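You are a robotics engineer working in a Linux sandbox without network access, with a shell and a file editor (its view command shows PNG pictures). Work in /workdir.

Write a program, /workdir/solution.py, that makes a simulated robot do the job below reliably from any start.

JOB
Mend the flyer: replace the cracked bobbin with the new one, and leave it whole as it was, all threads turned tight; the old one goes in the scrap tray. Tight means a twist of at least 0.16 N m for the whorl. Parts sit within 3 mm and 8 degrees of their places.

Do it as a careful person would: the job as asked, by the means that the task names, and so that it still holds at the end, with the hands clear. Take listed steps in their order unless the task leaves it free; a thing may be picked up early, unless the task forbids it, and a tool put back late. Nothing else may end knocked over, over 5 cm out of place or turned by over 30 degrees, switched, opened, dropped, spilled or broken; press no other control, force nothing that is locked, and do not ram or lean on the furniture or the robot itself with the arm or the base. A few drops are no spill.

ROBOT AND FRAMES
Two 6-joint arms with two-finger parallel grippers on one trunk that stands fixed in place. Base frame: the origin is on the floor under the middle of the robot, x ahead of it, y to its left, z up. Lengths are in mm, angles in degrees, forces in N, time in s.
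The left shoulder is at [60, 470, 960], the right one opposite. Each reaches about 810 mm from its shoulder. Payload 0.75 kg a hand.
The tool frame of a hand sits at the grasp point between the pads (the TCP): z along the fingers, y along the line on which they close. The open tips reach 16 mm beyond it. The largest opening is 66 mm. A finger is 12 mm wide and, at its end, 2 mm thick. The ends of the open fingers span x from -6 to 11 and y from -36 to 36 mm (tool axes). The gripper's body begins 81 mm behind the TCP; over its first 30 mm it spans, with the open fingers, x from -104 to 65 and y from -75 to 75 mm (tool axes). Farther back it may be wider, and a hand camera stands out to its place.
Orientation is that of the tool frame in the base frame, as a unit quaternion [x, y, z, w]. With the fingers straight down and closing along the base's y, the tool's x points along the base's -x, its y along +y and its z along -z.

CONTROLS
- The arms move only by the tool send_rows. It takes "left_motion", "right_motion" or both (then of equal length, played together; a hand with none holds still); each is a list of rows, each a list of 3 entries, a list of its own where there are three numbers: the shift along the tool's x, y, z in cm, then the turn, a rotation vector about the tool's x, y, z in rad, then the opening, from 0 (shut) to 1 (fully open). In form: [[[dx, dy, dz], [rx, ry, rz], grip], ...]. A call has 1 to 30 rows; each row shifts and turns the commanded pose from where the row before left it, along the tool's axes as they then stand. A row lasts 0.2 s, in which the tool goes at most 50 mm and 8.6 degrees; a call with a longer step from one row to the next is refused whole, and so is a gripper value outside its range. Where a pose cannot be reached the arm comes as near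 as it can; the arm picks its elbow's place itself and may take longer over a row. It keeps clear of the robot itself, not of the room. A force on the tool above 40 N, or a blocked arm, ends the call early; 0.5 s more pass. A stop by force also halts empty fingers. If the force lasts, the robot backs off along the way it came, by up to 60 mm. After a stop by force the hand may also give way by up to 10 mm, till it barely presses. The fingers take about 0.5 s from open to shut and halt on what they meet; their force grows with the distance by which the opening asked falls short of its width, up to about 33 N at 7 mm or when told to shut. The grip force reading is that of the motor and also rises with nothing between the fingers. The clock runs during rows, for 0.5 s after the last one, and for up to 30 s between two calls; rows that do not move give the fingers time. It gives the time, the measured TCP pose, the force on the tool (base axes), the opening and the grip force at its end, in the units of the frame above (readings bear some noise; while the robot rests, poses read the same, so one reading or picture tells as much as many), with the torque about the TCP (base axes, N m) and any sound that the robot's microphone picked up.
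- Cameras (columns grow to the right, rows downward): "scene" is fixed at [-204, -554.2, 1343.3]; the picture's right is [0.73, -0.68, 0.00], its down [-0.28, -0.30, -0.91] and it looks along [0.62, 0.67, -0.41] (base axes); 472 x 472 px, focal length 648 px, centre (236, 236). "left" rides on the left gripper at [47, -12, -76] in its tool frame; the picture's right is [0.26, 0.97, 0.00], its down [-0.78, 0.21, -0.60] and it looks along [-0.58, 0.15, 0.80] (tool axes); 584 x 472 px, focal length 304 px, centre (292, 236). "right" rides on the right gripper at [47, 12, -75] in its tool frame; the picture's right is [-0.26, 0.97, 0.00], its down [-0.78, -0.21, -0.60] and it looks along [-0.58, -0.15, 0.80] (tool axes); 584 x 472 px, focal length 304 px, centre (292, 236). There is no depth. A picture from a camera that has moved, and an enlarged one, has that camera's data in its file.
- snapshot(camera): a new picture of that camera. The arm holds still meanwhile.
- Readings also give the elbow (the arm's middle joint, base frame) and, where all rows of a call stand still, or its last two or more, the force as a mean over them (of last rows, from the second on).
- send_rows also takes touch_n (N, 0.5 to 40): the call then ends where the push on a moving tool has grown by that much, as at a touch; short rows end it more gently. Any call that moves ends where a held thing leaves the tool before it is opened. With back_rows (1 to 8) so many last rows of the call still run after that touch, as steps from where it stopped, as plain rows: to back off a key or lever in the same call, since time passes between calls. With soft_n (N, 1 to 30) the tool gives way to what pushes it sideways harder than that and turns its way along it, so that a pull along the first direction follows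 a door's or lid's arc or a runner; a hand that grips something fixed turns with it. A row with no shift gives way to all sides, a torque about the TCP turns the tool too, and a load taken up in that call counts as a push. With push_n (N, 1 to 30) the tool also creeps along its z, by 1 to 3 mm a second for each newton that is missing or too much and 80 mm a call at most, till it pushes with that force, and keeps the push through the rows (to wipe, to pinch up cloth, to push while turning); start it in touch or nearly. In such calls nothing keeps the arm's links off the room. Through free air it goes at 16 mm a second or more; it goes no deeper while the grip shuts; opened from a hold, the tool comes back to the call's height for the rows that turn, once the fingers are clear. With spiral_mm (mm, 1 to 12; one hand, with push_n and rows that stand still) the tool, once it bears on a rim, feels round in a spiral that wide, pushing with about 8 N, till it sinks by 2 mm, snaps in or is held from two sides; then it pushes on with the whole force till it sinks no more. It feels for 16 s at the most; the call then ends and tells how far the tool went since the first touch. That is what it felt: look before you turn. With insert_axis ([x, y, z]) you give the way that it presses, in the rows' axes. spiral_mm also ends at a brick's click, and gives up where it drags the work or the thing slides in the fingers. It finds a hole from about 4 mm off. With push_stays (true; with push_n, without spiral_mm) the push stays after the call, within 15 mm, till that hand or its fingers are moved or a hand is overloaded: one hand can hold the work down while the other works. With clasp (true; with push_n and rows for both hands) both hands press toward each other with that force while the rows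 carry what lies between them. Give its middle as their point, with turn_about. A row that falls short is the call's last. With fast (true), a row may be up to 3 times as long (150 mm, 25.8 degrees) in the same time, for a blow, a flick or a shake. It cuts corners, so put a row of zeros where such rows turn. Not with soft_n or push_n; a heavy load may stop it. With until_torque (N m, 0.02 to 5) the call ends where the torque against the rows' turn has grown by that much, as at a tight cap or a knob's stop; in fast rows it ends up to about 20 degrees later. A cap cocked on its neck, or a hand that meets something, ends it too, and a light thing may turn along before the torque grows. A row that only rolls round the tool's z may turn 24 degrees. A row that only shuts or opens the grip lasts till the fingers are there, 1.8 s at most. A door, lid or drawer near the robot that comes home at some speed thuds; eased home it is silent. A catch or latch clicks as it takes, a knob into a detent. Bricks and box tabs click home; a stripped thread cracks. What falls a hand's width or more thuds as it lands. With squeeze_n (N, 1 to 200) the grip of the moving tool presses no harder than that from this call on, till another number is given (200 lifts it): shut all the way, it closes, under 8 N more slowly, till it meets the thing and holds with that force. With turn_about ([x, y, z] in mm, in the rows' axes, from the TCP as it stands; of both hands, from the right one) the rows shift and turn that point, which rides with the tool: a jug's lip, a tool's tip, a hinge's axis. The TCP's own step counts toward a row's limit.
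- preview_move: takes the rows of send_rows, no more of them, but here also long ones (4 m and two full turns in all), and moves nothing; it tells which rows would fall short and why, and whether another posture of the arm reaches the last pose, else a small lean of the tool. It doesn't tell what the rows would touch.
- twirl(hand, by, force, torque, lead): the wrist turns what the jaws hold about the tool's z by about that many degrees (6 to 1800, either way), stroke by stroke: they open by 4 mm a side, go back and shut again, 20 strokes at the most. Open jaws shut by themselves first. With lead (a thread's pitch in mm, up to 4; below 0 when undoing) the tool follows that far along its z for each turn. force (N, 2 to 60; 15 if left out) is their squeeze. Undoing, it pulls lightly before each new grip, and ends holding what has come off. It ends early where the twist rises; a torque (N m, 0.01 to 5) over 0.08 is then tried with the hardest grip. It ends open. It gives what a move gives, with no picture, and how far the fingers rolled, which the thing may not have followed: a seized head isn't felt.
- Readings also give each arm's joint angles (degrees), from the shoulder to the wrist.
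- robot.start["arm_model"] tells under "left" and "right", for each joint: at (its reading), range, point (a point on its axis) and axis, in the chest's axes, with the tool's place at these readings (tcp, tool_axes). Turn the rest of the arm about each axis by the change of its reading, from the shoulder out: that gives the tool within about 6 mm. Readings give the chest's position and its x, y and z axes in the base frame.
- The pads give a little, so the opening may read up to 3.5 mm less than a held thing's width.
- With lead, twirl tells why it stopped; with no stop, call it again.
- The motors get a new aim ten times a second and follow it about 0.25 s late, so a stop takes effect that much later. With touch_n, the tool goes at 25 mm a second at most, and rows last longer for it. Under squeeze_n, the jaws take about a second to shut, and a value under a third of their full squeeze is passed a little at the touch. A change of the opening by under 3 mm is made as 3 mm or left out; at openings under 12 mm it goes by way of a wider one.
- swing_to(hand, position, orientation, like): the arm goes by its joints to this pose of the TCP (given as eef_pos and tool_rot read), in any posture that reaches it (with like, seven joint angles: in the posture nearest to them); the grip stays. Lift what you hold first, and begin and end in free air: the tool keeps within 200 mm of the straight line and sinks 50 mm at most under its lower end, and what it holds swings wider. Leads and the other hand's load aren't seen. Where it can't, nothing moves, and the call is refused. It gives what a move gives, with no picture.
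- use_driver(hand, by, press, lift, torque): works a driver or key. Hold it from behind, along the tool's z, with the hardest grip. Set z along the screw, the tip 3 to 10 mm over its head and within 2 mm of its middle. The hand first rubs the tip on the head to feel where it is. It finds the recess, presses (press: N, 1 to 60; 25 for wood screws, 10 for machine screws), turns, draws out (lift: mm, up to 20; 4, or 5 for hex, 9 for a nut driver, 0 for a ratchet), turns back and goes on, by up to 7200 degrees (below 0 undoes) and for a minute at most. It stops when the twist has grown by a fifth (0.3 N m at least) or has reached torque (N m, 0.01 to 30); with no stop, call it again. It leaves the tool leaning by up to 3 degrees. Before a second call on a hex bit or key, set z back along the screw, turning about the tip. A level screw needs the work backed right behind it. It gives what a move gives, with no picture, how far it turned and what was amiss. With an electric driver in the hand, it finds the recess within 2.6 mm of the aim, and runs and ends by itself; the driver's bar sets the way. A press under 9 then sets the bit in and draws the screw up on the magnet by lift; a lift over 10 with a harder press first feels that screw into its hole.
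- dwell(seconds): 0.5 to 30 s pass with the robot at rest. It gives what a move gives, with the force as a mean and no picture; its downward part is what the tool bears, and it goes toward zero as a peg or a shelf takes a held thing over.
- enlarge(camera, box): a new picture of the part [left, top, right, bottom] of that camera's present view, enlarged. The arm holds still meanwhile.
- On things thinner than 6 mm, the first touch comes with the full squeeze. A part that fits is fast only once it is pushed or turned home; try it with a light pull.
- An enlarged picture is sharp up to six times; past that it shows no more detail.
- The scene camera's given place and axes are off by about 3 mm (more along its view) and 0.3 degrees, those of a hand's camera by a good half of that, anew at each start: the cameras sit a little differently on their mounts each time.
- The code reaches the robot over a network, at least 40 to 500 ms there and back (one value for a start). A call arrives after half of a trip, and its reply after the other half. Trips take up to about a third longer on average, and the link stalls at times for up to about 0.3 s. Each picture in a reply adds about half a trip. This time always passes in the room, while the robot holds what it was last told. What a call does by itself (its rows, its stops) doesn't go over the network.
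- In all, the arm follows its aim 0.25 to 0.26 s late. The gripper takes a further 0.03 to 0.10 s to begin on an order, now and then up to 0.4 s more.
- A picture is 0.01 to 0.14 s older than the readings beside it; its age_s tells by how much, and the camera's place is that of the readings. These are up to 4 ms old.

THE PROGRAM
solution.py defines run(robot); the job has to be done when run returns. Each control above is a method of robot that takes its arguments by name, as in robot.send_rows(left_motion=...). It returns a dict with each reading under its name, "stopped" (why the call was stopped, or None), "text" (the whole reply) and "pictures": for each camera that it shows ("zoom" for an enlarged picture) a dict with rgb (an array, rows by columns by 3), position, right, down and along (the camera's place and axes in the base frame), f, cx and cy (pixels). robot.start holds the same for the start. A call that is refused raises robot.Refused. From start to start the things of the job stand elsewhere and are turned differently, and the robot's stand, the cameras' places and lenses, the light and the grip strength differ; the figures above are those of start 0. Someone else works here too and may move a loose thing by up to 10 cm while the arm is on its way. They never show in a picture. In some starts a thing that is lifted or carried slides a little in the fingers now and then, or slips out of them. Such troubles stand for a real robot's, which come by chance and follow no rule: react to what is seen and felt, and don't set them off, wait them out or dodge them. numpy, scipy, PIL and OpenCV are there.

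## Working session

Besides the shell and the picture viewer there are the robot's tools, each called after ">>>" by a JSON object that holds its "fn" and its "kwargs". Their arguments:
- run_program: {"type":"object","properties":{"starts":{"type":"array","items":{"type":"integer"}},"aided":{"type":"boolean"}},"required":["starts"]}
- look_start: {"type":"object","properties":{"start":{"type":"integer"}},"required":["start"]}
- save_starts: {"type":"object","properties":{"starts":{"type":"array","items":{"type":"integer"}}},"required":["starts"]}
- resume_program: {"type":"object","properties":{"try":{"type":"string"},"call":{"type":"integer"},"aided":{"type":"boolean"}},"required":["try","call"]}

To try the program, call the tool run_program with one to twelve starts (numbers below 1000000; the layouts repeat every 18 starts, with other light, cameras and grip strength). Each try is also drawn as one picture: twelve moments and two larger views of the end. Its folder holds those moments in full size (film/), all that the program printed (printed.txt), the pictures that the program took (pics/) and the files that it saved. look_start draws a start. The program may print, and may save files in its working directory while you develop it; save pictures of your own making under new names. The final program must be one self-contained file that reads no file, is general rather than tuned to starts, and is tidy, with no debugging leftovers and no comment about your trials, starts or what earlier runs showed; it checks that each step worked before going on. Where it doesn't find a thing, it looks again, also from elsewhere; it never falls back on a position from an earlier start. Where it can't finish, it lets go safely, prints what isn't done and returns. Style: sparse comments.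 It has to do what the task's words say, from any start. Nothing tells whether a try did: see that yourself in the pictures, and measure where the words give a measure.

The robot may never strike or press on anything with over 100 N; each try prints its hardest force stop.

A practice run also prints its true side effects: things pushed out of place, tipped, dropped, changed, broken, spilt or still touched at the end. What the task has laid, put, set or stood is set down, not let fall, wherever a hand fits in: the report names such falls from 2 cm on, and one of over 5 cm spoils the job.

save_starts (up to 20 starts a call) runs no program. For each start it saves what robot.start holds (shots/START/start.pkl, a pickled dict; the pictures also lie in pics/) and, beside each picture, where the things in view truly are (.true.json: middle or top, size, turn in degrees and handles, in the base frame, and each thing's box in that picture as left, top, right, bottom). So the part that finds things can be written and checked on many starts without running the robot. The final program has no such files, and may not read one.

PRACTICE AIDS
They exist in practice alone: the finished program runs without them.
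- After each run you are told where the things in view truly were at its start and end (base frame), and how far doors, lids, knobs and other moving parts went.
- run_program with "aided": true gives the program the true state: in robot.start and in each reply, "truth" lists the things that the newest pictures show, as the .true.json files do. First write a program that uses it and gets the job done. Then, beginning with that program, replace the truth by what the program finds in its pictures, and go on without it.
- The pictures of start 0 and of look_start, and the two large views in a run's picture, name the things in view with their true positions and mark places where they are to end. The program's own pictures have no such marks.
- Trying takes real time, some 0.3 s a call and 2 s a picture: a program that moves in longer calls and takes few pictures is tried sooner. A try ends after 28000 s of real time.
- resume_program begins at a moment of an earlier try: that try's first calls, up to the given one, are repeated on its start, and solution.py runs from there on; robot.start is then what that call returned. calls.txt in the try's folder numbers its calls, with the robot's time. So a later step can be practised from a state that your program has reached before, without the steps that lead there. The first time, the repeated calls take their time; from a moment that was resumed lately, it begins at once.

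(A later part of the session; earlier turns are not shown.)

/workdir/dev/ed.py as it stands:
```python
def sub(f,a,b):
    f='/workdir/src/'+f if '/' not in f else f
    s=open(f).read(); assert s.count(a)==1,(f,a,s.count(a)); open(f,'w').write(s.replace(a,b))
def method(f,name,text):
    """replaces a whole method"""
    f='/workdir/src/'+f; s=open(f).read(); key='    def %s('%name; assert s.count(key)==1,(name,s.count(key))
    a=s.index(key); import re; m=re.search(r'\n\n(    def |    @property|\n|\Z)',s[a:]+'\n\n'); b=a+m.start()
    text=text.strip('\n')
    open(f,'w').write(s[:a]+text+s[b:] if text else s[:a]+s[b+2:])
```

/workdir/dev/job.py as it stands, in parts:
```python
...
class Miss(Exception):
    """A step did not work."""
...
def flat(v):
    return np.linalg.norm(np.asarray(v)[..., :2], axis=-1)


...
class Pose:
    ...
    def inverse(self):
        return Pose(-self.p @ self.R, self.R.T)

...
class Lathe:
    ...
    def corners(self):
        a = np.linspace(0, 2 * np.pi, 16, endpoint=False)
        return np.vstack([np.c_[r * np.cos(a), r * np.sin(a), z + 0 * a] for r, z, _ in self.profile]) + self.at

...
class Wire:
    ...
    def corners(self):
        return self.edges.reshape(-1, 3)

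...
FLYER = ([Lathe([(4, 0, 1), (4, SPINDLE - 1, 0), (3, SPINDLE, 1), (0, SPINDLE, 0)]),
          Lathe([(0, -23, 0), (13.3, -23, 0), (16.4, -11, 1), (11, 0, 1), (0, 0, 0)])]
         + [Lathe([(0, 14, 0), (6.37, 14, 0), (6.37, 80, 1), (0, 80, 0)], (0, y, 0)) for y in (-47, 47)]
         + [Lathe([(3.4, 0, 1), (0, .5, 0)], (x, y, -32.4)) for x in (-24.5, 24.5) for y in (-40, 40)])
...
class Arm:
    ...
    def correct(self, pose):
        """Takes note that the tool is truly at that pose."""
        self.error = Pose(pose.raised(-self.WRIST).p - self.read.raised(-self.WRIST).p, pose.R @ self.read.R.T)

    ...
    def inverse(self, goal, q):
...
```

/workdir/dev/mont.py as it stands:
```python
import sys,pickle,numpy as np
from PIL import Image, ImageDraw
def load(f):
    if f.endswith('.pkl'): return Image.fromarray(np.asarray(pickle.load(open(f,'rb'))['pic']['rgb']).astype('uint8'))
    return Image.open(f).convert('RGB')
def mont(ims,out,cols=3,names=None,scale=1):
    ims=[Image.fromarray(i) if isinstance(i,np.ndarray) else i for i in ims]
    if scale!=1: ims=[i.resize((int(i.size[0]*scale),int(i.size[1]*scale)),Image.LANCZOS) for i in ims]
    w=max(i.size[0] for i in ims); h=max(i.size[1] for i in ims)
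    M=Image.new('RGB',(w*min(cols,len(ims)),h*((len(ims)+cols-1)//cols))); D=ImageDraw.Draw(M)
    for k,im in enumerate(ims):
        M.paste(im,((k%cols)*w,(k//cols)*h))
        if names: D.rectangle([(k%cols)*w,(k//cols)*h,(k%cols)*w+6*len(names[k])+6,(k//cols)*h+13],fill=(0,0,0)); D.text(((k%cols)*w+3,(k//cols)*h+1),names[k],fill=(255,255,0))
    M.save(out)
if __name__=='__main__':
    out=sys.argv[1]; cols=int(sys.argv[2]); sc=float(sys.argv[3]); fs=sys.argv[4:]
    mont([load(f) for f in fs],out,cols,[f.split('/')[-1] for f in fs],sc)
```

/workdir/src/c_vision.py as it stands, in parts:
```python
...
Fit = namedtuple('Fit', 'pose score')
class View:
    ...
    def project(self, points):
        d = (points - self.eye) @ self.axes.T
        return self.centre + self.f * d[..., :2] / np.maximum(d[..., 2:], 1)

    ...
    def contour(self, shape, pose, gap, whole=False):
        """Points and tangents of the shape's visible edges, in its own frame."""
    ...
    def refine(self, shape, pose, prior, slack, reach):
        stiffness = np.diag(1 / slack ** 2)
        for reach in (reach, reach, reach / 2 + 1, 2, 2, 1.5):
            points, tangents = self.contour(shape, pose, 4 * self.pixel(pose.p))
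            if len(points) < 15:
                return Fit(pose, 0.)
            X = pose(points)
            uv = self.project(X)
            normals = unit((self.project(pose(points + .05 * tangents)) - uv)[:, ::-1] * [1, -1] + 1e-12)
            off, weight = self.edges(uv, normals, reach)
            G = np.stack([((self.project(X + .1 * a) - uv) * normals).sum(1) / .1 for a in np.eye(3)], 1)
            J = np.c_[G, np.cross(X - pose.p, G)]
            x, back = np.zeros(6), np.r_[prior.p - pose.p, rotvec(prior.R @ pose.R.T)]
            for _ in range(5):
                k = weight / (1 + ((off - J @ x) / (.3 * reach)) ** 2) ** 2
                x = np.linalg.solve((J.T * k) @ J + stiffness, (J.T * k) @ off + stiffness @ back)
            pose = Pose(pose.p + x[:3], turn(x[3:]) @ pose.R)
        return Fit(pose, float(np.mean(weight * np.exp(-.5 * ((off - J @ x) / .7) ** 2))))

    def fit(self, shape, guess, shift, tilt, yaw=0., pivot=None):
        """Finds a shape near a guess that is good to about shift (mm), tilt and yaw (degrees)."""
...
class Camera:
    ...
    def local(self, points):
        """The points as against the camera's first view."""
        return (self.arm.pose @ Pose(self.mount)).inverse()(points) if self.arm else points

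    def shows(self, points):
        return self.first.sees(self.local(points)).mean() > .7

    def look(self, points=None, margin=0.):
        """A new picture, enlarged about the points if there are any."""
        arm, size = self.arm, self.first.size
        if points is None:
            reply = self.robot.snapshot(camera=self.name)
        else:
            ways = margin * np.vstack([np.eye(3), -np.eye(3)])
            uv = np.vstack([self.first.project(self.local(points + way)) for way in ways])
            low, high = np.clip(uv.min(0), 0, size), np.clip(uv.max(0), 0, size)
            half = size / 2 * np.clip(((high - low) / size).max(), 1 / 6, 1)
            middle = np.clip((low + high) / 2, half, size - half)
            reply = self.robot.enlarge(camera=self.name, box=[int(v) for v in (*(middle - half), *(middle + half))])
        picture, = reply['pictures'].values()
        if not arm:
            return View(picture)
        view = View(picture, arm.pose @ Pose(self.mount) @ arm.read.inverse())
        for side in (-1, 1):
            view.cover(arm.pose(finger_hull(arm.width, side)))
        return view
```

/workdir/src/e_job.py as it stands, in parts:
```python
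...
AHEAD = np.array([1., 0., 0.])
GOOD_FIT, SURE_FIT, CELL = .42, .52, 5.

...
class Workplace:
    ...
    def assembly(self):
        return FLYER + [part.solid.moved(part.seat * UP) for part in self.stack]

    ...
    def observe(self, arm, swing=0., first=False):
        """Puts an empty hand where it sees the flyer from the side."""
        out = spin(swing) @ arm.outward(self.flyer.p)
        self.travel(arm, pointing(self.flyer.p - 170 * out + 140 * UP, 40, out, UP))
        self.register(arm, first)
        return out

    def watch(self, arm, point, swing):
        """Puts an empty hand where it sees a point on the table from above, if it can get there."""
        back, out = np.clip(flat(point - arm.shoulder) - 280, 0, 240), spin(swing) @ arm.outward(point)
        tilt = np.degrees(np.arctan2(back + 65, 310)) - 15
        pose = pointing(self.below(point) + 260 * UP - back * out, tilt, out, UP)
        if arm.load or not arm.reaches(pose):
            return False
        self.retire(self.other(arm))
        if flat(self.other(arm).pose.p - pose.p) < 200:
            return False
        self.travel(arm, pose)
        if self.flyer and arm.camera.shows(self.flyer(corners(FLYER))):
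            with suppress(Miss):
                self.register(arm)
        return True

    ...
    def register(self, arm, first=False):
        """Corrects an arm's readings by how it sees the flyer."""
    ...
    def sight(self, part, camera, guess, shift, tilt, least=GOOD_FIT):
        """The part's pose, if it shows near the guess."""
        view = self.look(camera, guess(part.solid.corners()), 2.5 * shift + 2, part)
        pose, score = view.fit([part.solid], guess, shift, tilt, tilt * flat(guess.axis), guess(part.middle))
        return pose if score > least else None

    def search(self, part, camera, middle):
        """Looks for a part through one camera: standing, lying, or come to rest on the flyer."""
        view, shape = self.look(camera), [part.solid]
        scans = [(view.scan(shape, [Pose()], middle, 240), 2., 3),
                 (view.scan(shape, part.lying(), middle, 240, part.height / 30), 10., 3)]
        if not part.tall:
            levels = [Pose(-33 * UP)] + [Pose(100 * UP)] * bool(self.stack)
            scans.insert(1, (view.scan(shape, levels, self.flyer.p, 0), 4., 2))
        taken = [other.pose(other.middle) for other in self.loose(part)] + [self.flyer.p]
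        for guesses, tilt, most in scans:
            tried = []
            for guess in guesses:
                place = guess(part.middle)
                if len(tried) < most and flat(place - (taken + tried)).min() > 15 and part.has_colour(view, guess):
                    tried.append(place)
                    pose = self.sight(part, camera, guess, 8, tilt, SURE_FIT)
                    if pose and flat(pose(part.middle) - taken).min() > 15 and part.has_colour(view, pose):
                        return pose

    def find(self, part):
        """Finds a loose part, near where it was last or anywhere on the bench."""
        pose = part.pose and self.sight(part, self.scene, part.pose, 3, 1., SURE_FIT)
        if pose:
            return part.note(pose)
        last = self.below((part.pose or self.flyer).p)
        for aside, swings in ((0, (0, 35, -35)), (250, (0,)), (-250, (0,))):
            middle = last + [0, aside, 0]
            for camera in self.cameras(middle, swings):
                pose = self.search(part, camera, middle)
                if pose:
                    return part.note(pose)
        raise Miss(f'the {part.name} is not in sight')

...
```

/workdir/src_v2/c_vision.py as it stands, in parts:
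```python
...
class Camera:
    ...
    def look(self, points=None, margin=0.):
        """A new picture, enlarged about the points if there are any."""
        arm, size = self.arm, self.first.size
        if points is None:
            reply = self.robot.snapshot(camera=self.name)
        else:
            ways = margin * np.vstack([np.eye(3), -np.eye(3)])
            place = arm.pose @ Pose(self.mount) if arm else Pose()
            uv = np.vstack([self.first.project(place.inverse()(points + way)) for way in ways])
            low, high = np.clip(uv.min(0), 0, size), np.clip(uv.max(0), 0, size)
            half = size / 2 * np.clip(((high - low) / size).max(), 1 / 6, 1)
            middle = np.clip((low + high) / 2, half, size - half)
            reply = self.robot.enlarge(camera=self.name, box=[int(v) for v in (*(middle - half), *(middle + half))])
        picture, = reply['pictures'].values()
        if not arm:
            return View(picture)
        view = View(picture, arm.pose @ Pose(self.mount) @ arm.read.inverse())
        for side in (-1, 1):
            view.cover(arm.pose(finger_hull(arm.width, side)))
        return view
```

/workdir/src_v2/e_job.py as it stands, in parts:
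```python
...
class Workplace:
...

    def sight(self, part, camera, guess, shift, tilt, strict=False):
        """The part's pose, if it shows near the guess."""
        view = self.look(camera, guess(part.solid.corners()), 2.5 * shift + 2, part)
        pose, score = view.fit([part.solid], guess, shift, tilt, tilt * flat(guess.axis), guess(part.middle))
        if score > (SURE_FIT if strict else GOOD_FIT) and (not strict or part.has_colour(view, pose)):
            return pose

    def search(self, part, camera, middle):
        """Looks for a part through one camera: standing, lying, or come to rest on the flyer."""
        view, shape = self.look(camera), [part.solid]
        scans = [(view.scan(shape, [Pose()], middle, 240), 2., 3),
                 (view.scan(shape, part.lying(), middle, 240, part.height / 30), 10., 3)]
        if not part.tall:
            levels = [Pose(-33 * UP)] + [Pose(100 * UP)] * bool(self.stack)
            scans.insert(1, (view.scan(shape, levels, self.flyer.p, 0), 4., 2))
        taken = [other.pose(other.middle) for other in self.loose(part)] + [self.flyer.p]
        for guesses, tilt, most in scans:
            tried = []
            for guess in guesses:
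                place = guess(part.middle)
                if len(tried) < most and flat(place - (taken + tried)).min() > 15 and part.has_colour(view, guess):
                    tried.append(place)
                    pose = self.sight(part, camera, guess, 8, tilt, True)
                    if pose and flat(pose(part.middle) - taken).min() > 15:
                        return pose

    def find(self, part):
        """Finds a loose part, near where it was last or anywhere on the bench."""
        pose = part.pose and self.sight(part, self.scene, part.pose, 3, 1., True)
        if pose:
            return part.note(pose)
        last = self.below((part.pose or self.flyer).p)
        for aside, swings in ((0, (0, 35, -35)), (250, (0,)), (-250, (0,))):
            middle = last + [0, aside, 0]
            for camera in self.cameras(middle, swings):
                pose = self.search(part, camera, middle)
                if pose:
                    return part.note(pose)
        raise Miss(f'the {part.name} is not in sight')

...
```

```bash
cd /workdir; grep -H "solids [0-9]* score 0.[34]" runs/04[01]_*/log.txt | grep -v "solids 1 " | cut -c1-170; grep -H "solids 1 score 0.[34]" runs/04[01]_*/log.txt | grep -v start111 | cut -c1-170 | head -30
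```

```text
runs/040_start100/log.txt:[218 356s] f218_75 solids 10 score 0.49 p [431.95 163.71 840.66] d [ 0.71 -0.92  0.01] rot [-0.28 -0.03 -1.36]
runs/040_start101/log.txt:[184 347s] f184_62 solids 10 score 0.49 p [434.36 -88.96 835.25] d [-0.2   0.7   0.41] rot [-0.03 -0.06 -0.78]
runs/040_start102/log.txt:[184 334s] f184_61 solids 10 score 0.41 p [438.43  54.84 838.06] d [ 0.21  0.61 -1.18] rot [-0.23  0.19 -0.15]
runs/040_start102/log.txt:[185 334s] f185_62 solids 10 score 0.46 p [438.71  55.08 839.38] d [0.49 0.85 0.14] rot [-0.04 -0.41 -0.74]
runs/040_start107/log.txt:[73 141s] f073_19 solids 11 score 0.46 p [430.1  164.9  837.29] d [0.11 2.72 0.36] rot [-0.39  0.74 -1.61]
runs/040_start107/log.txt:[75 143s] f075_20 solids 11 score 0.44 p [430.63 162.19 841.91] d [0.65 0.   4.98] rot [ 0.06 -0.16  0.04]
runs/040_start107/log.txt:[273 423s] f273_81 solids 10 score 0.47 p [431.43 161.84 836.73] d [ 1.44 -0.34 -0.2 ] rot [-0.03 -0.02 -1.58]
runs/040_start107/log.txt:[277 427s] f277_83 solids 10 score 0.46 p [430.1  161.71 837.  ] d [ 0.11 -0.47  0.07] rot [-0.05  0.01 -0.16]
runs/040_start107/log.txt:[281 432s] f281_85 solids 10 score 0.48 p [430.13 161.98 836.82] d [ 0.14 -0.2  -0.11] rot [ 0.02 -0.05 -0.1 ]
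runs/040_start108/log.txt:[179 313s] f179_61 solids 10 score 0.48 p [428.99  57.57 836.49] d [-0.16 -0.06  1.01] rot [-0.21  0.01 -0.73]
runs/041_start113/log.txt:[202 320s] f202_64 solids 10 score 0.39 p [435.05 110.76 837.82] d [-0.14  0.67  1.57] rot [-0.01  0.1  -1.42]
runs/041_start113/log.txt:[203 320s] f203_65 solids 10 score 0.44 p [435.19 110.88 836.4 ] d [-0.    0.8   0.15] rot [ 0.06 -0.02 -1.5 ]
runs/041_start114/log.txt:[184 387s] f184_62 solids 10 score 0.46 p [426.8   59.29 837.  ] d [-0.52  0.59  1.09] rot [ 0.04 -0.09 -1.66]
runs/041_start117/log.txt:[193 314s] f193_61 solids 10 score 0.45 p [422.16  62.15 839.26] d [-0.59 -1.57  1.17] rot [-0.17  0.17  0.48]
runs/041_start117/log.txt:[210 340s] f210_67 solids 10 score 0.47 p [422.38  63.73 837.3 ] d [-0.38  0.01 -0.78] rot [-0.07  0.25 -1.61]
runs/041_start117/log.txt:[217 348s] f217_69 solids 10 score 0.47 p [423.3   63.85 838.39] d [0.54 0.13 0.31] rot [ 0.16 -0.12  0.06]
runs/041_start117/log.txt:[220 350s] f220_71 solids 10 score 0.46 p [422.14  64.06 838.01] d [-0.62  0.34 -0.08] rot [ 0.05  0.03 -0.01]
runs/041_start117/log.txt:[224 355s] f224_73 solids 10 score 0.46 p [423.24  64.73 837.19] d [ 0.48  1.01 -0.9 ] rot [ 0.04 -0.19 -0.73]
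runs/040_start104/log.txt:[22 40s] f022_12 solids 1 score 0.46 p [421.67  26.67 786.16] d [-3.26  0.1   4.68] rot [-0.    0.    0.53]
runs/040_start105/log.txt:[140 237s] f140_46 solids 1 score 0.49 p [430.39  62.37 842.67] d [-0.41  0.91  0.01] rot [  0.47   0.07 -16.53]
runs/040_start107/log.txt:[212 343s] f212_57 solids 1 score 0.47 p [429.2  161.63 885.19] d [-0.83 -0.39  3.35] rot [ 0.26  0.24 34.23]
runs/041_start110/log.txt:[21 35s] f021_8 solids 1 score 0.44 p [557.77 189.71 786.44] d [-1.69  6.22  0.33] rot [0.16 0.08 0.  ]
runs/041_start110/log.txt:[29 47s] f029_17 solids 1 score 0.40 p [408.71 -39.11 787.98] d [-2.11 -0.7   1.88] rot [ 0.    0.   90.33]
runs/041_start110/log.txt:[29 47s] f029_18 solids 1 score 0.36 p [416.48 -36.84 790.86] d [-0.99  1.57  4.76] rot [-0.    0.   97.08]
runs/041_start110/log.txt:[66 136s] f066_22 solids 1 score 0.43 p [557.64 190.07 786.31] d [ 0.34 -1.91 -0.69] rot [ 0.15  0.08 -0.  ]
runs/041_start110/log.txt:[68 136s] f068_23 solids 1 score 0.43 p [557.81 189.58 786.43] d [0.51 0.84 0.33] rot [0.14 0.08 0.  ]
runs/041_start110/log.txt:[98 193s] f098_34 solids 1 score 0.43 p [557.52 190.42 786.21] d [ 3.45 -4.93 -2.83] rot [0.15 0.06 0.  ]
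runs/041_start117/log.txt:[190 310s] f190_60 solids 1 score 0.47 p [423.47  63.42 937.75] d [-0.16  0.29  0.44] rot [-0.61 -0.57 15.83]
```

```bash
cd /workdir; python3 dev/mont.py /tmp/m.png 3 0.85 runs/040_start102/f184_61.jpg runs/040_start107/f075_20.jpg runs/041_start113/f202_64.jpg runs/041_start117/f224_73.jpg runs/041_start110/f021_8.jpg runs/040_start107/f277_83.jpg
```

```text
(no output)
```

View /tmp/m.png

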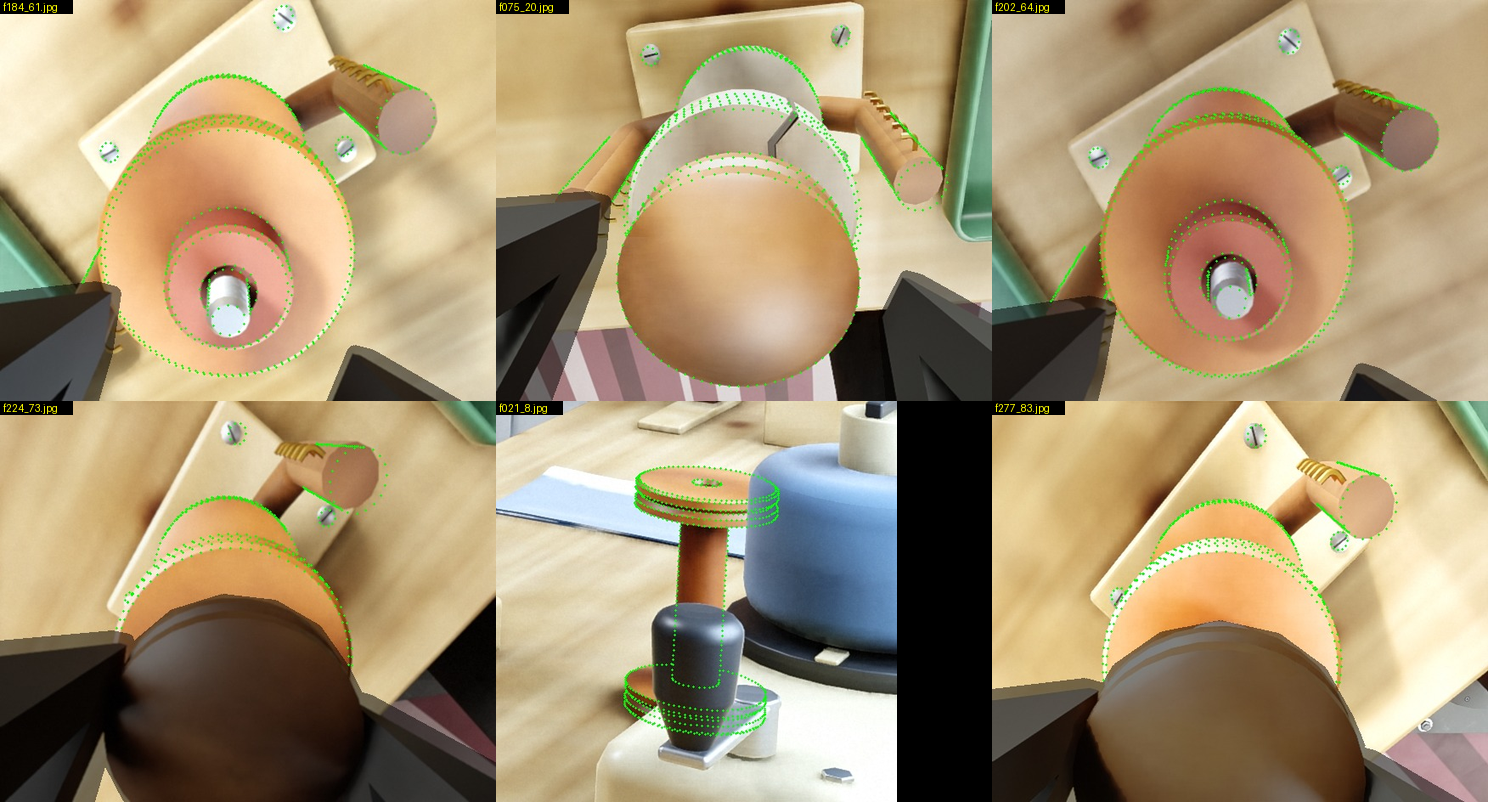

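```bash
cd /workdir; cat > /tmp/e.py <<'EOF'
import sys; sys.path.insert(0,'dev')
from ed import *
sub('c_vision.py','''        if len(points) < 15:
            return Fit(guess, 0.)
        some''','''        if len(points) < max(15, .25 * len(self.contour(shape, guess, 2 * pixel, True)[0])):
            return Fit(guess, 0.)
        some''')
method('c_vision.py','shows','')
method('c_vision.py','local','')
sub('c_vision.py','''            uv = np.vstack([self.first.project(self.local(points + way)) for way in ways])
''','''            place = arm.pose @ Pose(self.mount) if arm else Pose()
            uv = np.vstack([self.first.project(place.inverse()(points + way)) for way in ways])
''')
sub('e_job.py','''        if self.flyer and arm.camera.shows(self.flyer(corners(FLYER))):
            with suppress(Miss):
                self.register(arm)
''','''        if self.flyer:
            with suppress(Miss):
                self.register(arm, least=SURE_FIT)
''')
method('e_job.py','register','''    def register(self, arm, first=False, least=FAIR_FIT):
        """Corrects an arm's readings by how it sees the flyer."""
        shape, best = self.assembly(), Fit(None, least)
        for shift, tilt, yaw in [(3., 1.2, 1.), (8., 3., 3.), (13., 4., 4.), (18., 5., 5.)][first:]:
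            view = self.look(arm.camera, self.flyer(corners(shape)), 3 * shift)
            best = max(best, view.fit(shape, self.flyer, shift, tilt, yaw, arm.pose.p), key=lambda fit: fit.score)
            if best.pose and best.score > GOOD_FIT:
                break
        if not best.pose:
            raise Miss('the flyer does not look as expected')
        arm.correct(self.flyer @ best.pose.inverse() @ arm.pose)
''')
sub('e_job.py','''GOOD_FIT, SURE_FIT, CELL = .42, .52, 5.''','''FAIR_FIT, GOOD_FIT, SURE_FIT, CELL = .35, .42, .52, 5.''')
sub('e_job.py','''                with suppress(Miss):
                    self.register(near)
''','''                with suppress(Miss):
                    self.register(near, least=SURE_FIT)
''')
method('e_job.py','sight','''    def sight(self, part, camera, guess, shift, tilt, strict=False):
        """The part's pose, if it shows near the guess; other things are more easily taken for a small part."""
        view = self.look(camera, guess(part.solid.corners()), 2.5 * shift + 2, part)
        pose, score = view.fit([part.solid], guess, shift, tilt, tilt * flat(guess.axis), guess(part.middle))
        return pose if score > (SURE_FIT if strict and not part.tall else GOOD_FIT) else None
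''')
sub('e_job.py','''guess, 8, tilt, SURE_FIT)''','''guess, 8, tilt, True)''')
sub('e_job.py','''part.pose, 3, 1., SURE_FIT)''','''part.pose, 3, 1., True)''')
EOF
python3 /tmp/e.py && python3 dev/build.py; bash dev/l.sh 041_start112 150 | grep -B8 -A12 "held thing" | grep -v "< aimed\|< held" | head -50; grep -h -B4 "STOP.*held thing" runs/0*/log.txt | grep -v "    ~\| f[0-9]" | cut -c1-110 | head -80
```

```text
[155 301s] TEXT left hand out of reach, approached as far as the arm can: row 6 (row 6: the arm can't take that pose from this posture; short by 6.0 m
[163 311s] TEXT left hand out of reach, approached as far as the arm can: row 1 (row 1: the arm can't take that pose from this posture; short by 15.0 
[166 312s] < seated True
[166 312s] ==== STEP 5 put the collar back
[166 312s] > take collar [430.9 157.6 966.3]
[166 312s] < plan ('left', (0, 15))
[170 324s] STOP stopped in row 9 (left hand): the held thing left the tool; the commanded pose is now the measured one
[171 325s] ! take the left arm stopped in row 9 (left hand): the held thing left the tool; the commanded pose is now the measured one
[171 325s] > let_go 
[174 330s] > locate collar
[178 334s] < seated False
[182 343s] < find [496.6  368.67 786.93] [0. 0. 1.] ([496.0, 369.0, 787.0], -179.0, 0)
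[182 343s] > take collar [430.9 157.6 966.3]
[182 343s] < plan ('left', (0, 15))
[193 359s] < close w 24.0 grip N 33.3 (array([74.71, -4.12, 58.15]), array([-0.78, -0.  , -0.62]))
[195 361s] < lift w 24.0 grip N 32.9 (array([ 3.57, -0.03, 15.47]), array([-0.04,  0.01, -1.  ]))
[195 361s] > slip_on left 100.0
[123 206s] > close right cracked bobbin
[124 208s] < close w 53.7 grip N 24.2 (array([ 6.91,  0.51, 19.96]), array([-0.  , -0.01, -1.  ]))
[124 208s] > lift right
[125 210s] STOP stopped in row 5 (right hand): the held thing left the tool; the commanded pose is now the mea
--
[212 343s] > let_go 
[212 343s] > park right
[212 343s] > free_spot right
[212 343s] < free_spot (array([ 406.76, -441.41,  780.31]), 0)
[213 347s] STOP stopped in row 17 (right hand): the held thing left the tool; the commanded pose is now the me
--
[321 503s] < lift w 52.2 grip N 33.0 (array([48.53,  0.02, 81.09]), array([-0.49, -0.  , -0.87]))
[321 503s] > slip_on left 0.0
[322 506s] STOP stopped in row 5 (left hand): the held thing left the tool; the commanded pose is now the meas
--
[89 158s] < lift w 24.3 grip N 28.9 (array([ 3.1 ,  0.01, 16.06]), array([-0.01, -0.  , -1.  ]))
[89 158s] > park left
[89 158s] > free_spot left
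[89 158s] < free_spot (array([436.35, 465.44, 785.63]), -90)
[90 164s] STOP stopped in row 23 (left hand): the held thing left the tool; the commanded pose is now the meas
--
[103 180s] > close right cracked bobbin
[104 181s] < close w 53.4 grip N 24.0 (array([ 3.17, -1.18, 14.66]), array([-0.01, -0.02, -1.  ]))
[104 181s] > lift right
[105 184s] STOP stopped in row 10 (right hand): the held thing left the tool; the commanded pose is now the me
--
[334 518s] < lift w 43.9 grip N 23.5 (array([ 7.51, -0.38, 24.11]), array([-0.11,  0.02, -0.99]))
[334 518s] > slip_on right 119.5 160
[336 527s] STOP stopped in row 7 (right hand): the held thing left the tool; the commanded pose is now the mea
--
[60 115s] > close left whorl
[61 117s] < close w 43.3 grip N 33.1 None
[62 119s] STOP stopped in row 7 (left hand): the held thing left the tool; the commanded pose is now the measu
--
[208 398s] < lift w 52.8 grip N 29.0 (array([49.82,  1.3 , 82.07]), array([-0.49, -0.01, -0.87]))
[208 398s] > slip_on left 0.0
[209 400s] STOP stopped in row 6 (left hand): the held thing left the tool; the commanded pose is now the meas
--
[59 116s] < comes_free True rose 21.9 undone 1596
[59 116s] > lift left
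[60 117s] STOP stopped in row 4 (left hand): the held thing left the tool; the commanded pose is now the measu
--
[142 243s] > close left cracked bobbin
[143 245s] < close w 54.0 grip N 24.9 (array([ 1.86, -0.57, 16.22]), array([-0.,  0., -1.]))
[143 245s] > lift left
[144 247s] STOP stopped in row 6 (left hand): the held thing left the tool; the commanded pose is now the meas
--
[166 312s] > plan collar 
[166 312s] < plan ('left', (0, 15))
[170 324s] STOP stopped in row 9 (left hand): the held thing left the tool; the commanded pose is now the meas
```

```bash
cd /workdir; ls; wc -l src/*.py dev/job.py; cat dev/build.py; cat dev/stub.py; cat dev/l.sh dev/s.sh dev/d.sh
```

```text
dev
pics
runs
shots
solution.py
src
src_v1
src_v2
start0
   184 src/a_geometry.py
    52 src/b_shapes.py
   205 src/c_vision.py
   210 src/d_arm.py
   298 src/e_job.py
   473 src/f_job.py
  1422 dev/job.py
  2844 total
import glob
open('/workdir/dev/job.py','w').write(''.join(open(f).read() for f in sorted(glob.glob('/workdir/src/*.py'))).rstrip()+'\n')
import sys; sys.path.insert(0,'/workdir/dev')
import dbg
def run(robot):
    dbg.main(robot)
#!/bin/bash
# brief log
grep -v " f[0-9]\|    ~ \|> held\|> aimed\|> plan\|> close\|> lift\|> seated\|> free_spot\|> find\|CHECKPOINT" /workdir/runs/$1/log.txt | cut -c1-${2:-170}
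#!/bin/bash
# one-line summaries
for d in /workdir/runs/$1_start*; do echo "== $(basename $d): $(tail -1 $d/printed.txt | cut -c1-150)"; grep -h "^\[[0-9]* [0-9]*s\] ! \|held thing\|DROP" $d/log.txt | awk '{k=$0; sub(/^\[[^]]*\] ! [a-z_]* /,"",k); if(k!=p) print; p=k}' | cut -c1-130 | head -${2:-8}; done
#!/bin/bash
for d in /workdir/runs/$1_start${2:-*}; do echo "== $(basename $d)"; awk '/DROP/{f=1} /< find /{if(f)print; f=0; next} /DROP|< seated True|! [a-z_]* .*(sight|was|get at|room|missed|arm|spindle|fingers|tray)/{k=$0; sub(/^\[[^]]*\] (! [a-z_]* )?/,"",k); if(k!=p) print; p=k; if($0~/! /)f=1} /< plan/{if($0!~/\(0, |\(30, 0/)print}' $d/log.txt | cut -c1-125 | head -${3:-30}; done
```

```bash
cd /workdir; cat src/a_geometry.py src/b_shapes.py src/c_vision.py
```

```text
"""Mend the flyer: swap the cracked bobbin for the new one and screw the whorl back on."""
from collections import namedtuple
from contextlib import suppress
from itertools import chain, islice, product

import cv2
import numpy as np
from scipy.spatial.transform import Rotation

UP = np.array([0., 0., 1.])


class Miss(Exception):
    """A step did not work."""


# ---------------------------------------------------------------- geometry

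def unit(v):
    v = np.asarray(v, float)
    return v / np.linalg.norm(v, axis=-1, keepdims=True)


def turn(vector):
    return Rotation.from_rotvec(vector).as_matrix()


def rotvec(R):
    return Rotation.from_matrix(R).as_rotvec()


def spin(degrees):
    return turn(np.radians(degrees) * UP)


def between(a, b):
    """The least rotation that takes direction a to direction b."""
    axis = np.cross(a, b)
    return turn(unit(axis + 1e-12) * np.arctan2(np.linalg.norm(axis), np.dot(a, b)))


def angle(a, b):
    return np.degrees(np.arccos(np.clip(np.dot(a, b), -1, 1)))


def flat(v):
    return np.linalg.norm(np.asarray(v)[..., :2], axis=-1)


def lowest(points):
    return points[:, 2].min()


def grid(middle, reach, step):
    """Points on a level about the middle."""
    x, y = (np.arange(-round(r / step), round(r / step) + 1) * step for r in reach * np.ones(2))
    return middle + np.stack(np.meshgrid(x, y, 0., indexing='ij'), -1).reshape(-1, 3)


class Pose:
    def __init__(self, p=(0, 0, 0), R=np.eye(3)):
        self.p, self.R = np.array(p, float), np.array(R, float)

    def __call__(self, points):
        return np.asarray(points, float) @ self.R.T + self.p

    def __matmul__(self, other):
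        return Pose(self(other.p), self.R @ other.R)

    @property
    def axis(self):
        return self.R[:, 2]

    def inverse(self):
        return Pose(-self.p @ self.R, self.R.T)

    def moved(self, by):
        return Pose(self.p + by, self.R)

    def raised(self, by):
        return self.moved(by * self.axis)

    def turned(self, Q, pivot):
        return Pose(pivot + Q @ (self.p - pivot), Q @ self.R)

    def towards(self, other, share):
        return Pose(self.p + share * (other.p - self.p), turn(share * rotvec(other.R @ self.R.T)) @ self.R)

    def angle_to(self, other):
        return np.degrees(np.linalg.norm(rotvec(other.R @ self.R.T)))


def pointing(point, tilt, out, up):
    """A tool pose whose fingers point against up, tilted toward out."""
    c, s = np.cos(np.radians(tilt)), np.sin(np.radians(tilt))
    x, z = -c * out - s * up, s * out - c * up
    return Pose(point, np.c_[x, np.cross(z, x), z])


def grip_tilt(grip):
    """By how much the fingers are tilted when a part that they hold at this pose stands upright."""
    return np.degrees(np.arctan2(-grip.axis[0], -grip.axis[2]))


class Lathe:
    """A turned solid, given by (radius, height, whether that corner shows as an edge)."""

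    def __init__(self, profile, at=(0, 0, 0)):
        self.profile, self.at = np.array(profile, float), np.array(at, float)

    def moved(self, by):
        return Lathe(self.profile, self.at + by)

    def corners(self):
        a = np.linspace(0, 2 * np.pi, 16, endpoint=False)
        return np.vstack([np.c_[r * np.cos(a), r * np.sin(a), z + 0 * a] for r, z, _ in self.profile]) + self.at

    def outline(self, eye, gap):
        eye = eye - self.at
        points, tangents = [], []
        for k, (r, z, edge) in enumerate(self.profile):
            if edge and r > 0:
                a = np.linspace(0, 2 * np.pi, max(10, int(2 * np.pi * r / gap)), endpoint=False) + k
                points.append(np.c_[r * np.cos(a), r * np.sin(a), z + 0 * a])
                tangents.append(np.c_[-np.sin(a), np.cos(a), 0 * a])
        for (r0, z0, _), (r1, z1, _) in zip(self.profile, self.profile[1:]):
            if z1 - z0 < 1:
                continue
            cosine = (r0 + (r1 - r0) / (z1 - z0) * (eye[2] - z0)) / max(flat(eye), 1e-6)
            if abs(cosine) < .95:
                for a in np.arctan2(eye[1], eye[0]) + np.array([1, -1]) * np.arccos(cosine):
                    out = np.array([np.cos(a), np.sin(a), 0])
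                    line = Wire([(r0 * out + z0 * UP, r1 * out + z1 * UP)]).outline(eye, gap)
                    points.append(line[0])
                    tangents.append(line[1])
        return np.vstack(points) + self.at, np.vstack(tangents)

    def hides(self, eye, points):
        o, d = eye - self.at, points - eye
        end = 1 - .8 / np.linalg.norm(d, axis=1)
        hit = np.zeros(len(d), bool)
        with np.errstate(all='ignore'):
            for (r0, z0, _), (r1, z1, _) in zip(self.profile, self.profile[1:]):
                if abs(z1 - z0) < 1e-3:
                    t = (z0 - o[2]) / d[:, 2]
                    r = flat(o + t[:, None] * d)
                    hit |= (t > 0) & (t < end) & (r > min(r0, r1)) & (r < max(r0, r1) - .05)
                    continue
                slope = (r1 - r0) / (z1 - z0)
                g = r0 - .05 + slope * (o[2] - z0)
                a = flat(d) ** 2 - (slope * d[:, 2]) ** 2
                b = d[:, :2] @ o[:2] - g * slope * d[:, 2]
                root = np.sqrt(b * b - a * (o[:2] @ o[:2] - g * g))
                for t in ((-b - root) / a, (-b + root) / a):
                    z = o[2] + t * d[:, 2]
                    hit |= (t > 0) & (t < end) & (z >= min(z0, z1)) & (z <= max(z0, z1))
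        return hit


class Wire:
    """Straight edges, given by their ends."""

    def __init__(self, edges):
        self.edges = np.array(edges, float)

    def corners(self):
        return self.edges.reshape(-1, 3)

    def outline(self, eye, gap):
        points, tangents = [], []
        for a, b in self.edges:
            n = max(1, int(np.linalg.norm(b - a) / gap))
            points.append(a + (np.arange(n)[:, None] + .5) / n * (b - a))
            tangents.append(np.tile(unit(b - a), (n, 1)))
        return np.vstack(points), np.vstack(tangents)

    def hides(self, eye, points):
        return np.zeros(len(points), bool)


def corners(shape):
    return np.vstack([solid.corners() for solid in shape])


# ---------------------------------------------------------------- shapes (mm)

def mirrored(half, height):
    return Lathe(half + [(r, height - z, edge) for r, z, edge in half[::-1]] + [(*half[0][:2], 0)])


BOBBIN = mirrored([(4.2, 1.5, 1), (5.65, 0, 1), (26.95, 0, 1), (27.95, 1, 1), (27.95, 4, 1), (26.2, 6, 1),
                   (27.95, 8, 1), (27.95, 11, 1), (9.4, 14, 1)], 100)
COLLAR = mirrored([(4.33, 1.55, 1), (5.75, 0, 1), (12, 0, 1), (13, 1, 1)], 14)
WHORL = Lathe([(0, 0, 0), (19, 0, 1), (23, 2.4, 1), (23, 5.4, 1), (20.3, 7.9, 1), (23, 10.4, 1), (23, 14.4, 1),
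               (18.4, 18, 0), (0, 20, 0)])

# The flyer's frame has its origin where the bobbin sits, and its two arms along y.
BLOCK, SPINDLE = 58., 127.
FLYER = ([Lathe([(4, 0, 1), (4, SPINDLE - 1, 0), (3, SPINDLE, 1), (0, SPINDLE, 0)]),
          Lathe([(0, -23, 0), (13.3, -23, 0), (16.4, -11, 1), (11, 0, 1), (0, 0, 0)])]
         + [Lathe([(0, 14, 0), (6.37, 14, 0), (6.37, 80, 1), (0, 80, 0)], (0, y, 0)) for y in (-47, 47)]
         + [Lathe([(3.4, 0, 1), (0, .5, 0)], (x, y, -32.4)) for x in (-24.5, 24.5) for y in (-40, 40)])
TRAY_FLOOR, TRAY_RIM, TRAY_HALF = 4., 30., np.array([66.5, 56.5])
TRAY = [Wire([[(s * 66.5, y, TRAY_RIM) for y in (-48, 48)] for s in (-1, 1)]
             + [[(x, s * 56.5, TRAY_RIM) for x in (-58, 58)] for s in (-1, 1)])]
TIP, PAD = 16., 2.5


def finger_edges(width):
    edges = []
    for side in (-1, 1):
        inner, outer = (-1.1, side * width / 2, 15.4), (8.4, side * width / 2, 15.4)
        edges += [(inner, outer), (inner, (-21.2, side * (width / 2 + 5.5), -40)),
                  ((8.4, side * (width / 2 + 3), 15.4), (15.6, side * (width / 2 + 18.3), -20))]
    return Wire(edges)


def finger_hull(width, side):
    return np.array([(x, side * (width / 2 + y), z) for z, xs, thick in ((16.5, (-2, 9), 3), (-60, (-26, 23), 40))
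                     for x in xs for y in (0, thick)])


def fingertips(width):
    return np.array([(x, y, TIP) for x in (-2, 9) for y in (-width / 2, width / 2)])


def hand_points(width):
    """Points on the fingers, the gripper's body and the camera."""
    fingers = []
    for hull, t in product((finger_hull(width, -1), finger_hull(width, 1)), np.linspace(0, 1, 8)):
        ring = ((1 - t) * hull[:4] + t * hull[4:])[[0, 1, 3, 2]]
        fingers += [ring, (ring + np.roll(ring, 1, 0)) / 2]
    body = [grid(np.array([-18, 0, z]), np.array([87.5, 75]), 12.5) for z in (-81, -111)]
    return np.vstack(fingers + body + [grid(np.array([60, 0, -65]), 25, 12.5)])


# ---------------------------------------------------------------- vision

Fit = namedtuple('Fit', 'pose score')


class View:
    """A picture with its camera."""

    def __init__(self, picture, correction=Pose()):
        self.rgb = np.asarray(picture['rgb'], np.uint8)
        self.eye = correction(picture['position'])
        self.axes = Rotation.from_matrix([picture[k] for k in ('right', 'down', 'along')]).as_matrix() @ correction.R.T
        self.f, self.centre = picture['f'], np.array([picture['cx'], picture['cy']]) - .5
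        self.size = np.array(self.rgb.shape[1::-1])
        self.image = cv2.GaussianBlur(16 * np.sqrt(self.rgb.astype(np.float32) + 6), (0, 0), .8)
        self.free = np.ones(self.rgb.shape[:2], np.uint8)
        self.maps = {}

    def depth(self, points):
        return (points - self.eye) @ self.axes[2]

    def project(self, points):
        d = (points - self.eye) @ self.axes.T
        return self.centre + self.f * d[..., :2] / np.maximum(d[..., 2:], 1)

    def pixel(self, point):
        """The size of a pixel there, in mm."""
        return max(self.depth(point), 20.) / self.f

    def cover(self, points):
        """Marks what lies behind these points' hull as unseen."""
        hull = cv2.convexHull(np.clip(self.project(points), -2e4, 2e4).astype(np.int32))
        cv2.fillConvexPoly(self.free, hull, 0)
        cv2.polylines(self.free, [hull], True, 0, int(np.clip(self.f / 50, 3, 30)))

    def sample(self, image, points):
        at = np.clip(np.rint(self.project(points)), 0, self.size - 1).astype(int)
        return image[at[..., 1], at[..., 0]]

    def sees(self, points):
        uv = self.project(points)
        inside = ((uv > 3) & (uv < self.size - 4)).all(-1) & (self.depth(points) > 5)
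        return inside & (self.sample(self.free, points) > 0)

    def colour(self, points):
        """Hue (degrees, red being 0), saturation and brightness at these points."""
        rgb = np.float32(self.sample(cv2.blur(self.rgb, (3, 3)), points)) / 255
        h, s, v = cv2.cvtColor(rgb.reshape(1, -1, 3), cv2.COLOR_RGB2HSV)[0].T.reshape(3, *points.shape[:-1])
        return (h + 60) % 360 - 60, s, v

    def contour(self, shape, pose, gap, whole=False):
        """Points and tangents of the shape's visible edges, in its own frame."""
        eye = pose.inverse()(self.eye)
        points, tangents = (np.vstack(c) for c in zip(*(solid.outline(eye, gap) for solid in shape)))
        seen = self.sees(pose(points)) | whole
        for solid in shape:
            seen[seen] = ~solid.hides(eye, points[seen])
        return points[seen], tangents[seen]

    def nearness(self, blur):
        """For each of 12 directions, how near each pixel is to an edge that faces that way."""
        shrink = max(1, int(blur / 1.5))
        if shrink not in self.maps:
            image = cv2.GaussianBlur(self.image, (0, 0), .45 * shrink)[::shrink, ::shrink] if shrink > 1 else self.image
            gx, gy = (cv2.Sobel(image, cv2.CV_32F, *order, scale=1 / 8) for order in ((1, 0), (0, 1)))
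            c, s = (gx * gx - gy * gy).sum(2), 2 * (gx * gy).sum(2)
            size, way = np.sqrt(np.hypot(c, s)), np.arctan2(s, c) / 2
            low = max(3., 2 * np.median(size))
            edge = cv2.Canny(*((20 * size * f(way)).astype(np.int16) for f in (np.cos, np.sin)), 20 * low, 35 * low,
                             L2gradient=True) > 0
            facing = [edge & (np.cos(2 * way - k * np.pi / 6) > .8) for k in range(12)]
            self.maps[shrink] = shrink * np.minimum([cv2.distanceTransform(np.uint8(~e), cv2.DIST_L2, 3)
                                                     for e in facing], 1000)
        near = np.exp(-.5 * (self.maps[shrink] / blur) ** 2)
        near -= .7 * np.array([cv2.blur(m, (int(12 * blur / shrink),) * 2) for m in near])
        return np.pad(near * self.free[::shrink, ::shrink], ((0, 0), (1, 1), (1, 1))), shrink

    def rate(self, points, tangents, Rs, ps, near, shrink):
        """How well a contour lies on the picture's edges, for many poses at once."""
        rates = []
        for i in range(0, len(ps), 2000):
            A = np.float32(self.axes @ Rs[i:i + 2000])
            X = A @ np.float32(points.T) + np.float32((ps[i:i + 2000] - self.eye) @ self.axes.T)[:, :, None]
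            T = A @ np.float32(tangents.T)
            u, v = X[:, 0] / X[:, 2], X[:, 1] / X[:, 2]
            way = np.rint(np.arctan2(u * T[:, 2] - T[:, 0], T[:, 1] - v * T[:, 2]) * (12 / np.pi)).astype(int) % 12
            col = np.clip((u * self.f + self.centre[0]) / shrink + 1.5, 0, near.shape[2] - 1).astype(int)
            row = np.clip((v * self.f + self.centre[1]) / shrink + 1.5, 0, near.shape[1] - 1).astype(int)
            rates.append(near[way, row, col].mean(1))
        return np.concatenate(rates)

    def edges(self, uv, normals, reach):
        """Distance along each normal to the best edge within reach, and that edge's weight."""
        steps = np.arange(-reach - 1.5, reach + 1.6, .5)
        line = 0
        for side in (-1.5, 0, 1.5):
            at = np.float32((uv + side * normals[:, ::-1] * [1, -1])[:, None] + steps[:, None] * normals[:, None])
            line += cv2.remap(self.image, at[..., 0], at[..., 1], cv2.INTER_CUBIC, borderMode=cv2.BORDER_REPLICATE) / 3
        slope = np.linalg.norm(line[:, 2:] - line[:, :-2], axis=2)
        before, peak, after = slope[:, :-2], slope[:, 1:-1], slope[:, 2:]
        at = steps[2:-2] + .25 * (before - after) / np.minimum(before - 2 * peak + after, -1e-6)
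        weight = np.where((peak > before) & (peak >= after) & (peak > 2.5), peak ** 2 / (peak ** 2 + 36), 0)
        best = np.arange(len(uv)), np.argmax(weight * np.exp(-2 * (at / reach) ** 2), 1)
        return np.where(weight[best] > 0, at[best], 0), weight[best]

    def refine(self, shape, pose, prior, slack, reach):
        stiffness = np.diag(1 / slack ** 2)
        for reach in (reach, reach, reach / 2 + 1, 2, 2, 1.5):
            points, tangents = self.contour(shape, pose, 4 * self.pixel(pose.p))
            if len(points) < 15:
                return Fit(pose, 0.)
            X = pose(points)
            uv = self.project(X)
            normals = unit((self.project(pose(points + .05 * tangents)) - uv)[:, ::-1] * [1, -1] + 1e-12)
            off, weight = self.edges(uv, normals, reach)
            G = np.stack([((self.project(X + .1 * a) - uv) * normals).sum(1) / .1 for a in np.eye(3)], 1)
            J = np.c_[G, np.cross(X - pose.p, G)]
            x, back = np.zeros(6), np.r_[prior.p - pose.p, rotvec(prior.R @ pose.R.T)]
            for _ in range(5):
                k = weight / (1 + ((off - J @ x) / (.3 * reach)) ** 2) ** 2
                x = np.linalg.solve((J.T * k) @ J + stiffness, (J.T * k) @ off + stiffness @ back)
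            pose = Pose(pose.p + x[:3], turn(x[3:]) @ pose.R)
        return Fit(pose, float(np.mean(weight * np.exp(-.5 * ((off - J @ x) / .7) ** 2))))

    def fit(self, shape, guess, shift, tilt, yaw=0., pivot=None):
        """Finds a shape near a guess that is good to about shift (mm), tilt and yaw (degrees)."""
        rng = np.random.default_rng(0)
        pixel = self.pixel(guess(corners(shape).mean(0)))
        pivot = guess.p if pivot is None else pivot
        points, tangents = self.contour(shape, guess, 2 * pixel)
        if len(points) < max(15, .25 * len(self.contour(shape, guess, 2 * pixel, True)[0])):
            return Fit(guess, 0.)
        some = rng.permutation(len(points))[:200]
        slack = np.r_[np.ones(3) * shift, np.radians([tilt, tilt, yaw]) + 1e-5]

        def poses(x):
            Q = turn(x[:, 3:])
            return Q @ guess.R, pivot + Q @ (guess.p - pivot) + x[:, :3]

        x = rng.normal(size=(12000, 6)) * slack
        for blur in (2., 1.4, 1., .7, .5):
            rates = self.rate(points[some], tangents[some], *poses(x), *self.nearness(max(1., blur / pixel)))
            best = x[np.argsort(.004 * ((x / slack) ** 2).sum(1) - rates)[:100]]
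            x = np.repeat(best, 20, 0)
            x += rng.normal(size=x.shape) * np.minimum(slack / 2, blur * np.array([.7, .7, .7, .015, .015, .015]))
            x[:, :3] += rng.normal(size=(len(x), 1)) * min(blur, slack[:3].min() / 3) * unit(guess.p - self.eye)
            x = np.vstack([best, x])
        tried, fits = [], []
        for x, R, p in zip(best, *poses(best)):
            if len(tried) < 4 and all(np.linalg.norm((x - other) * [1, 1, 1, 60, 60, 40]) > 2.5 for other in tried):
                tried.append(x)
                fits.append(self.refine(shape, Pose(p, R), guess, slack, max(2., 1 / pixel)))
        return max(fits, key=lambda fit: fit.score)

    def scan(self, shape, rests, middle, reach, blur=0.):
        """The likeliest poses of a shape within reach of a point, given how it may rest on that level."""
        rng, found, cells = np.random.default_rng(0), [], grid(middle, reach, 80)
        blur = max(1.5, blur / self.pixel(middle))
        maps = self.nearness(blur)
        for cell in cells[self.sees(cells[:, None] + grid(0 * UP, 40, 40)).any(1) & (self.depth(cells) > 50)]:
            pixel = self.pixel(cell)
            places = grid(cell, 40, max(1., blur * pixel))
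            for rest in rests:
                points, tangents = self.contour(shape, rest.moved(cell), blur * pixel, True)
                some, Rs = rng.permutation(len(points))[:150], np.tile(rest.R, (len(places), 1, 1))
                rates = self.rate(points[some], tangents[some], Rs, places + rest.p, *maps)
                found.append(Fit(rest.moved(places[rates.argmax()]), rates.max()))
        return [fit.pose for fit in sorted(found, key=lambda fit: -fit.score)]


class Camera:
    def __init__(self, robot, name, arm=None):
        self.robot, self.name, self.arm = robot, name, arm
        self.mount = np.zeros(3)
        self.first = View(robot.start['pictures'][name], arm.read.inverse() if arm else Pose())

    def calibrate(self):
        """Finds how the camera sits on the hand from where the open fingers show."""
        view = View(self.robot.snapshot(camera=self.name)['pictures'][self.name], self.arm.read.inverse())
        fit = view.fit([finger_edges(self.arm.width)], Pose(), 1.8, 0)
        if fit.score > .6:
            self.mount = -fit.pose.p

    def look(self, points=None, margin=0.):
        """A new picture, enlarged about the points if there are any."""
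        arm, size = self.arm, self.first.size
        if points is None:
            reply = self.robot.snapshot(camera=self.name)
        else:
            ways = margin * np.vstack([np.eye(3), -np.eye(3)])
            place = arm.pose @ Pose(self.mount) if arm else Pose()
            uv = np.vstack([self.first.project(place.inverse()(points + way)) for way in ways])
            low, high = np.clip(uv.min(0), 0, size), np.clip(uv.max(0), 0, size)
            half = size / 2 * np.clip(((high - low) / size).max(), 1 / 6, 1)
            middle = np.clip((low + high) / 2, half, size - half)
            reply = self.robot.enlarge(camera=self.name, box=[int(v) for v in (*(middle - half), *(middle + half))])
        picture, = reply['pictures'].values()
        if not arm:
            return View(picture)
        view = View(picture, arm.pose @ Pose(self.mount) @ arm.read.inverse())
        for side in (-1, 1):
            view.cover(arm.pose(finger_hull(arm.width, side)))
        return view
```

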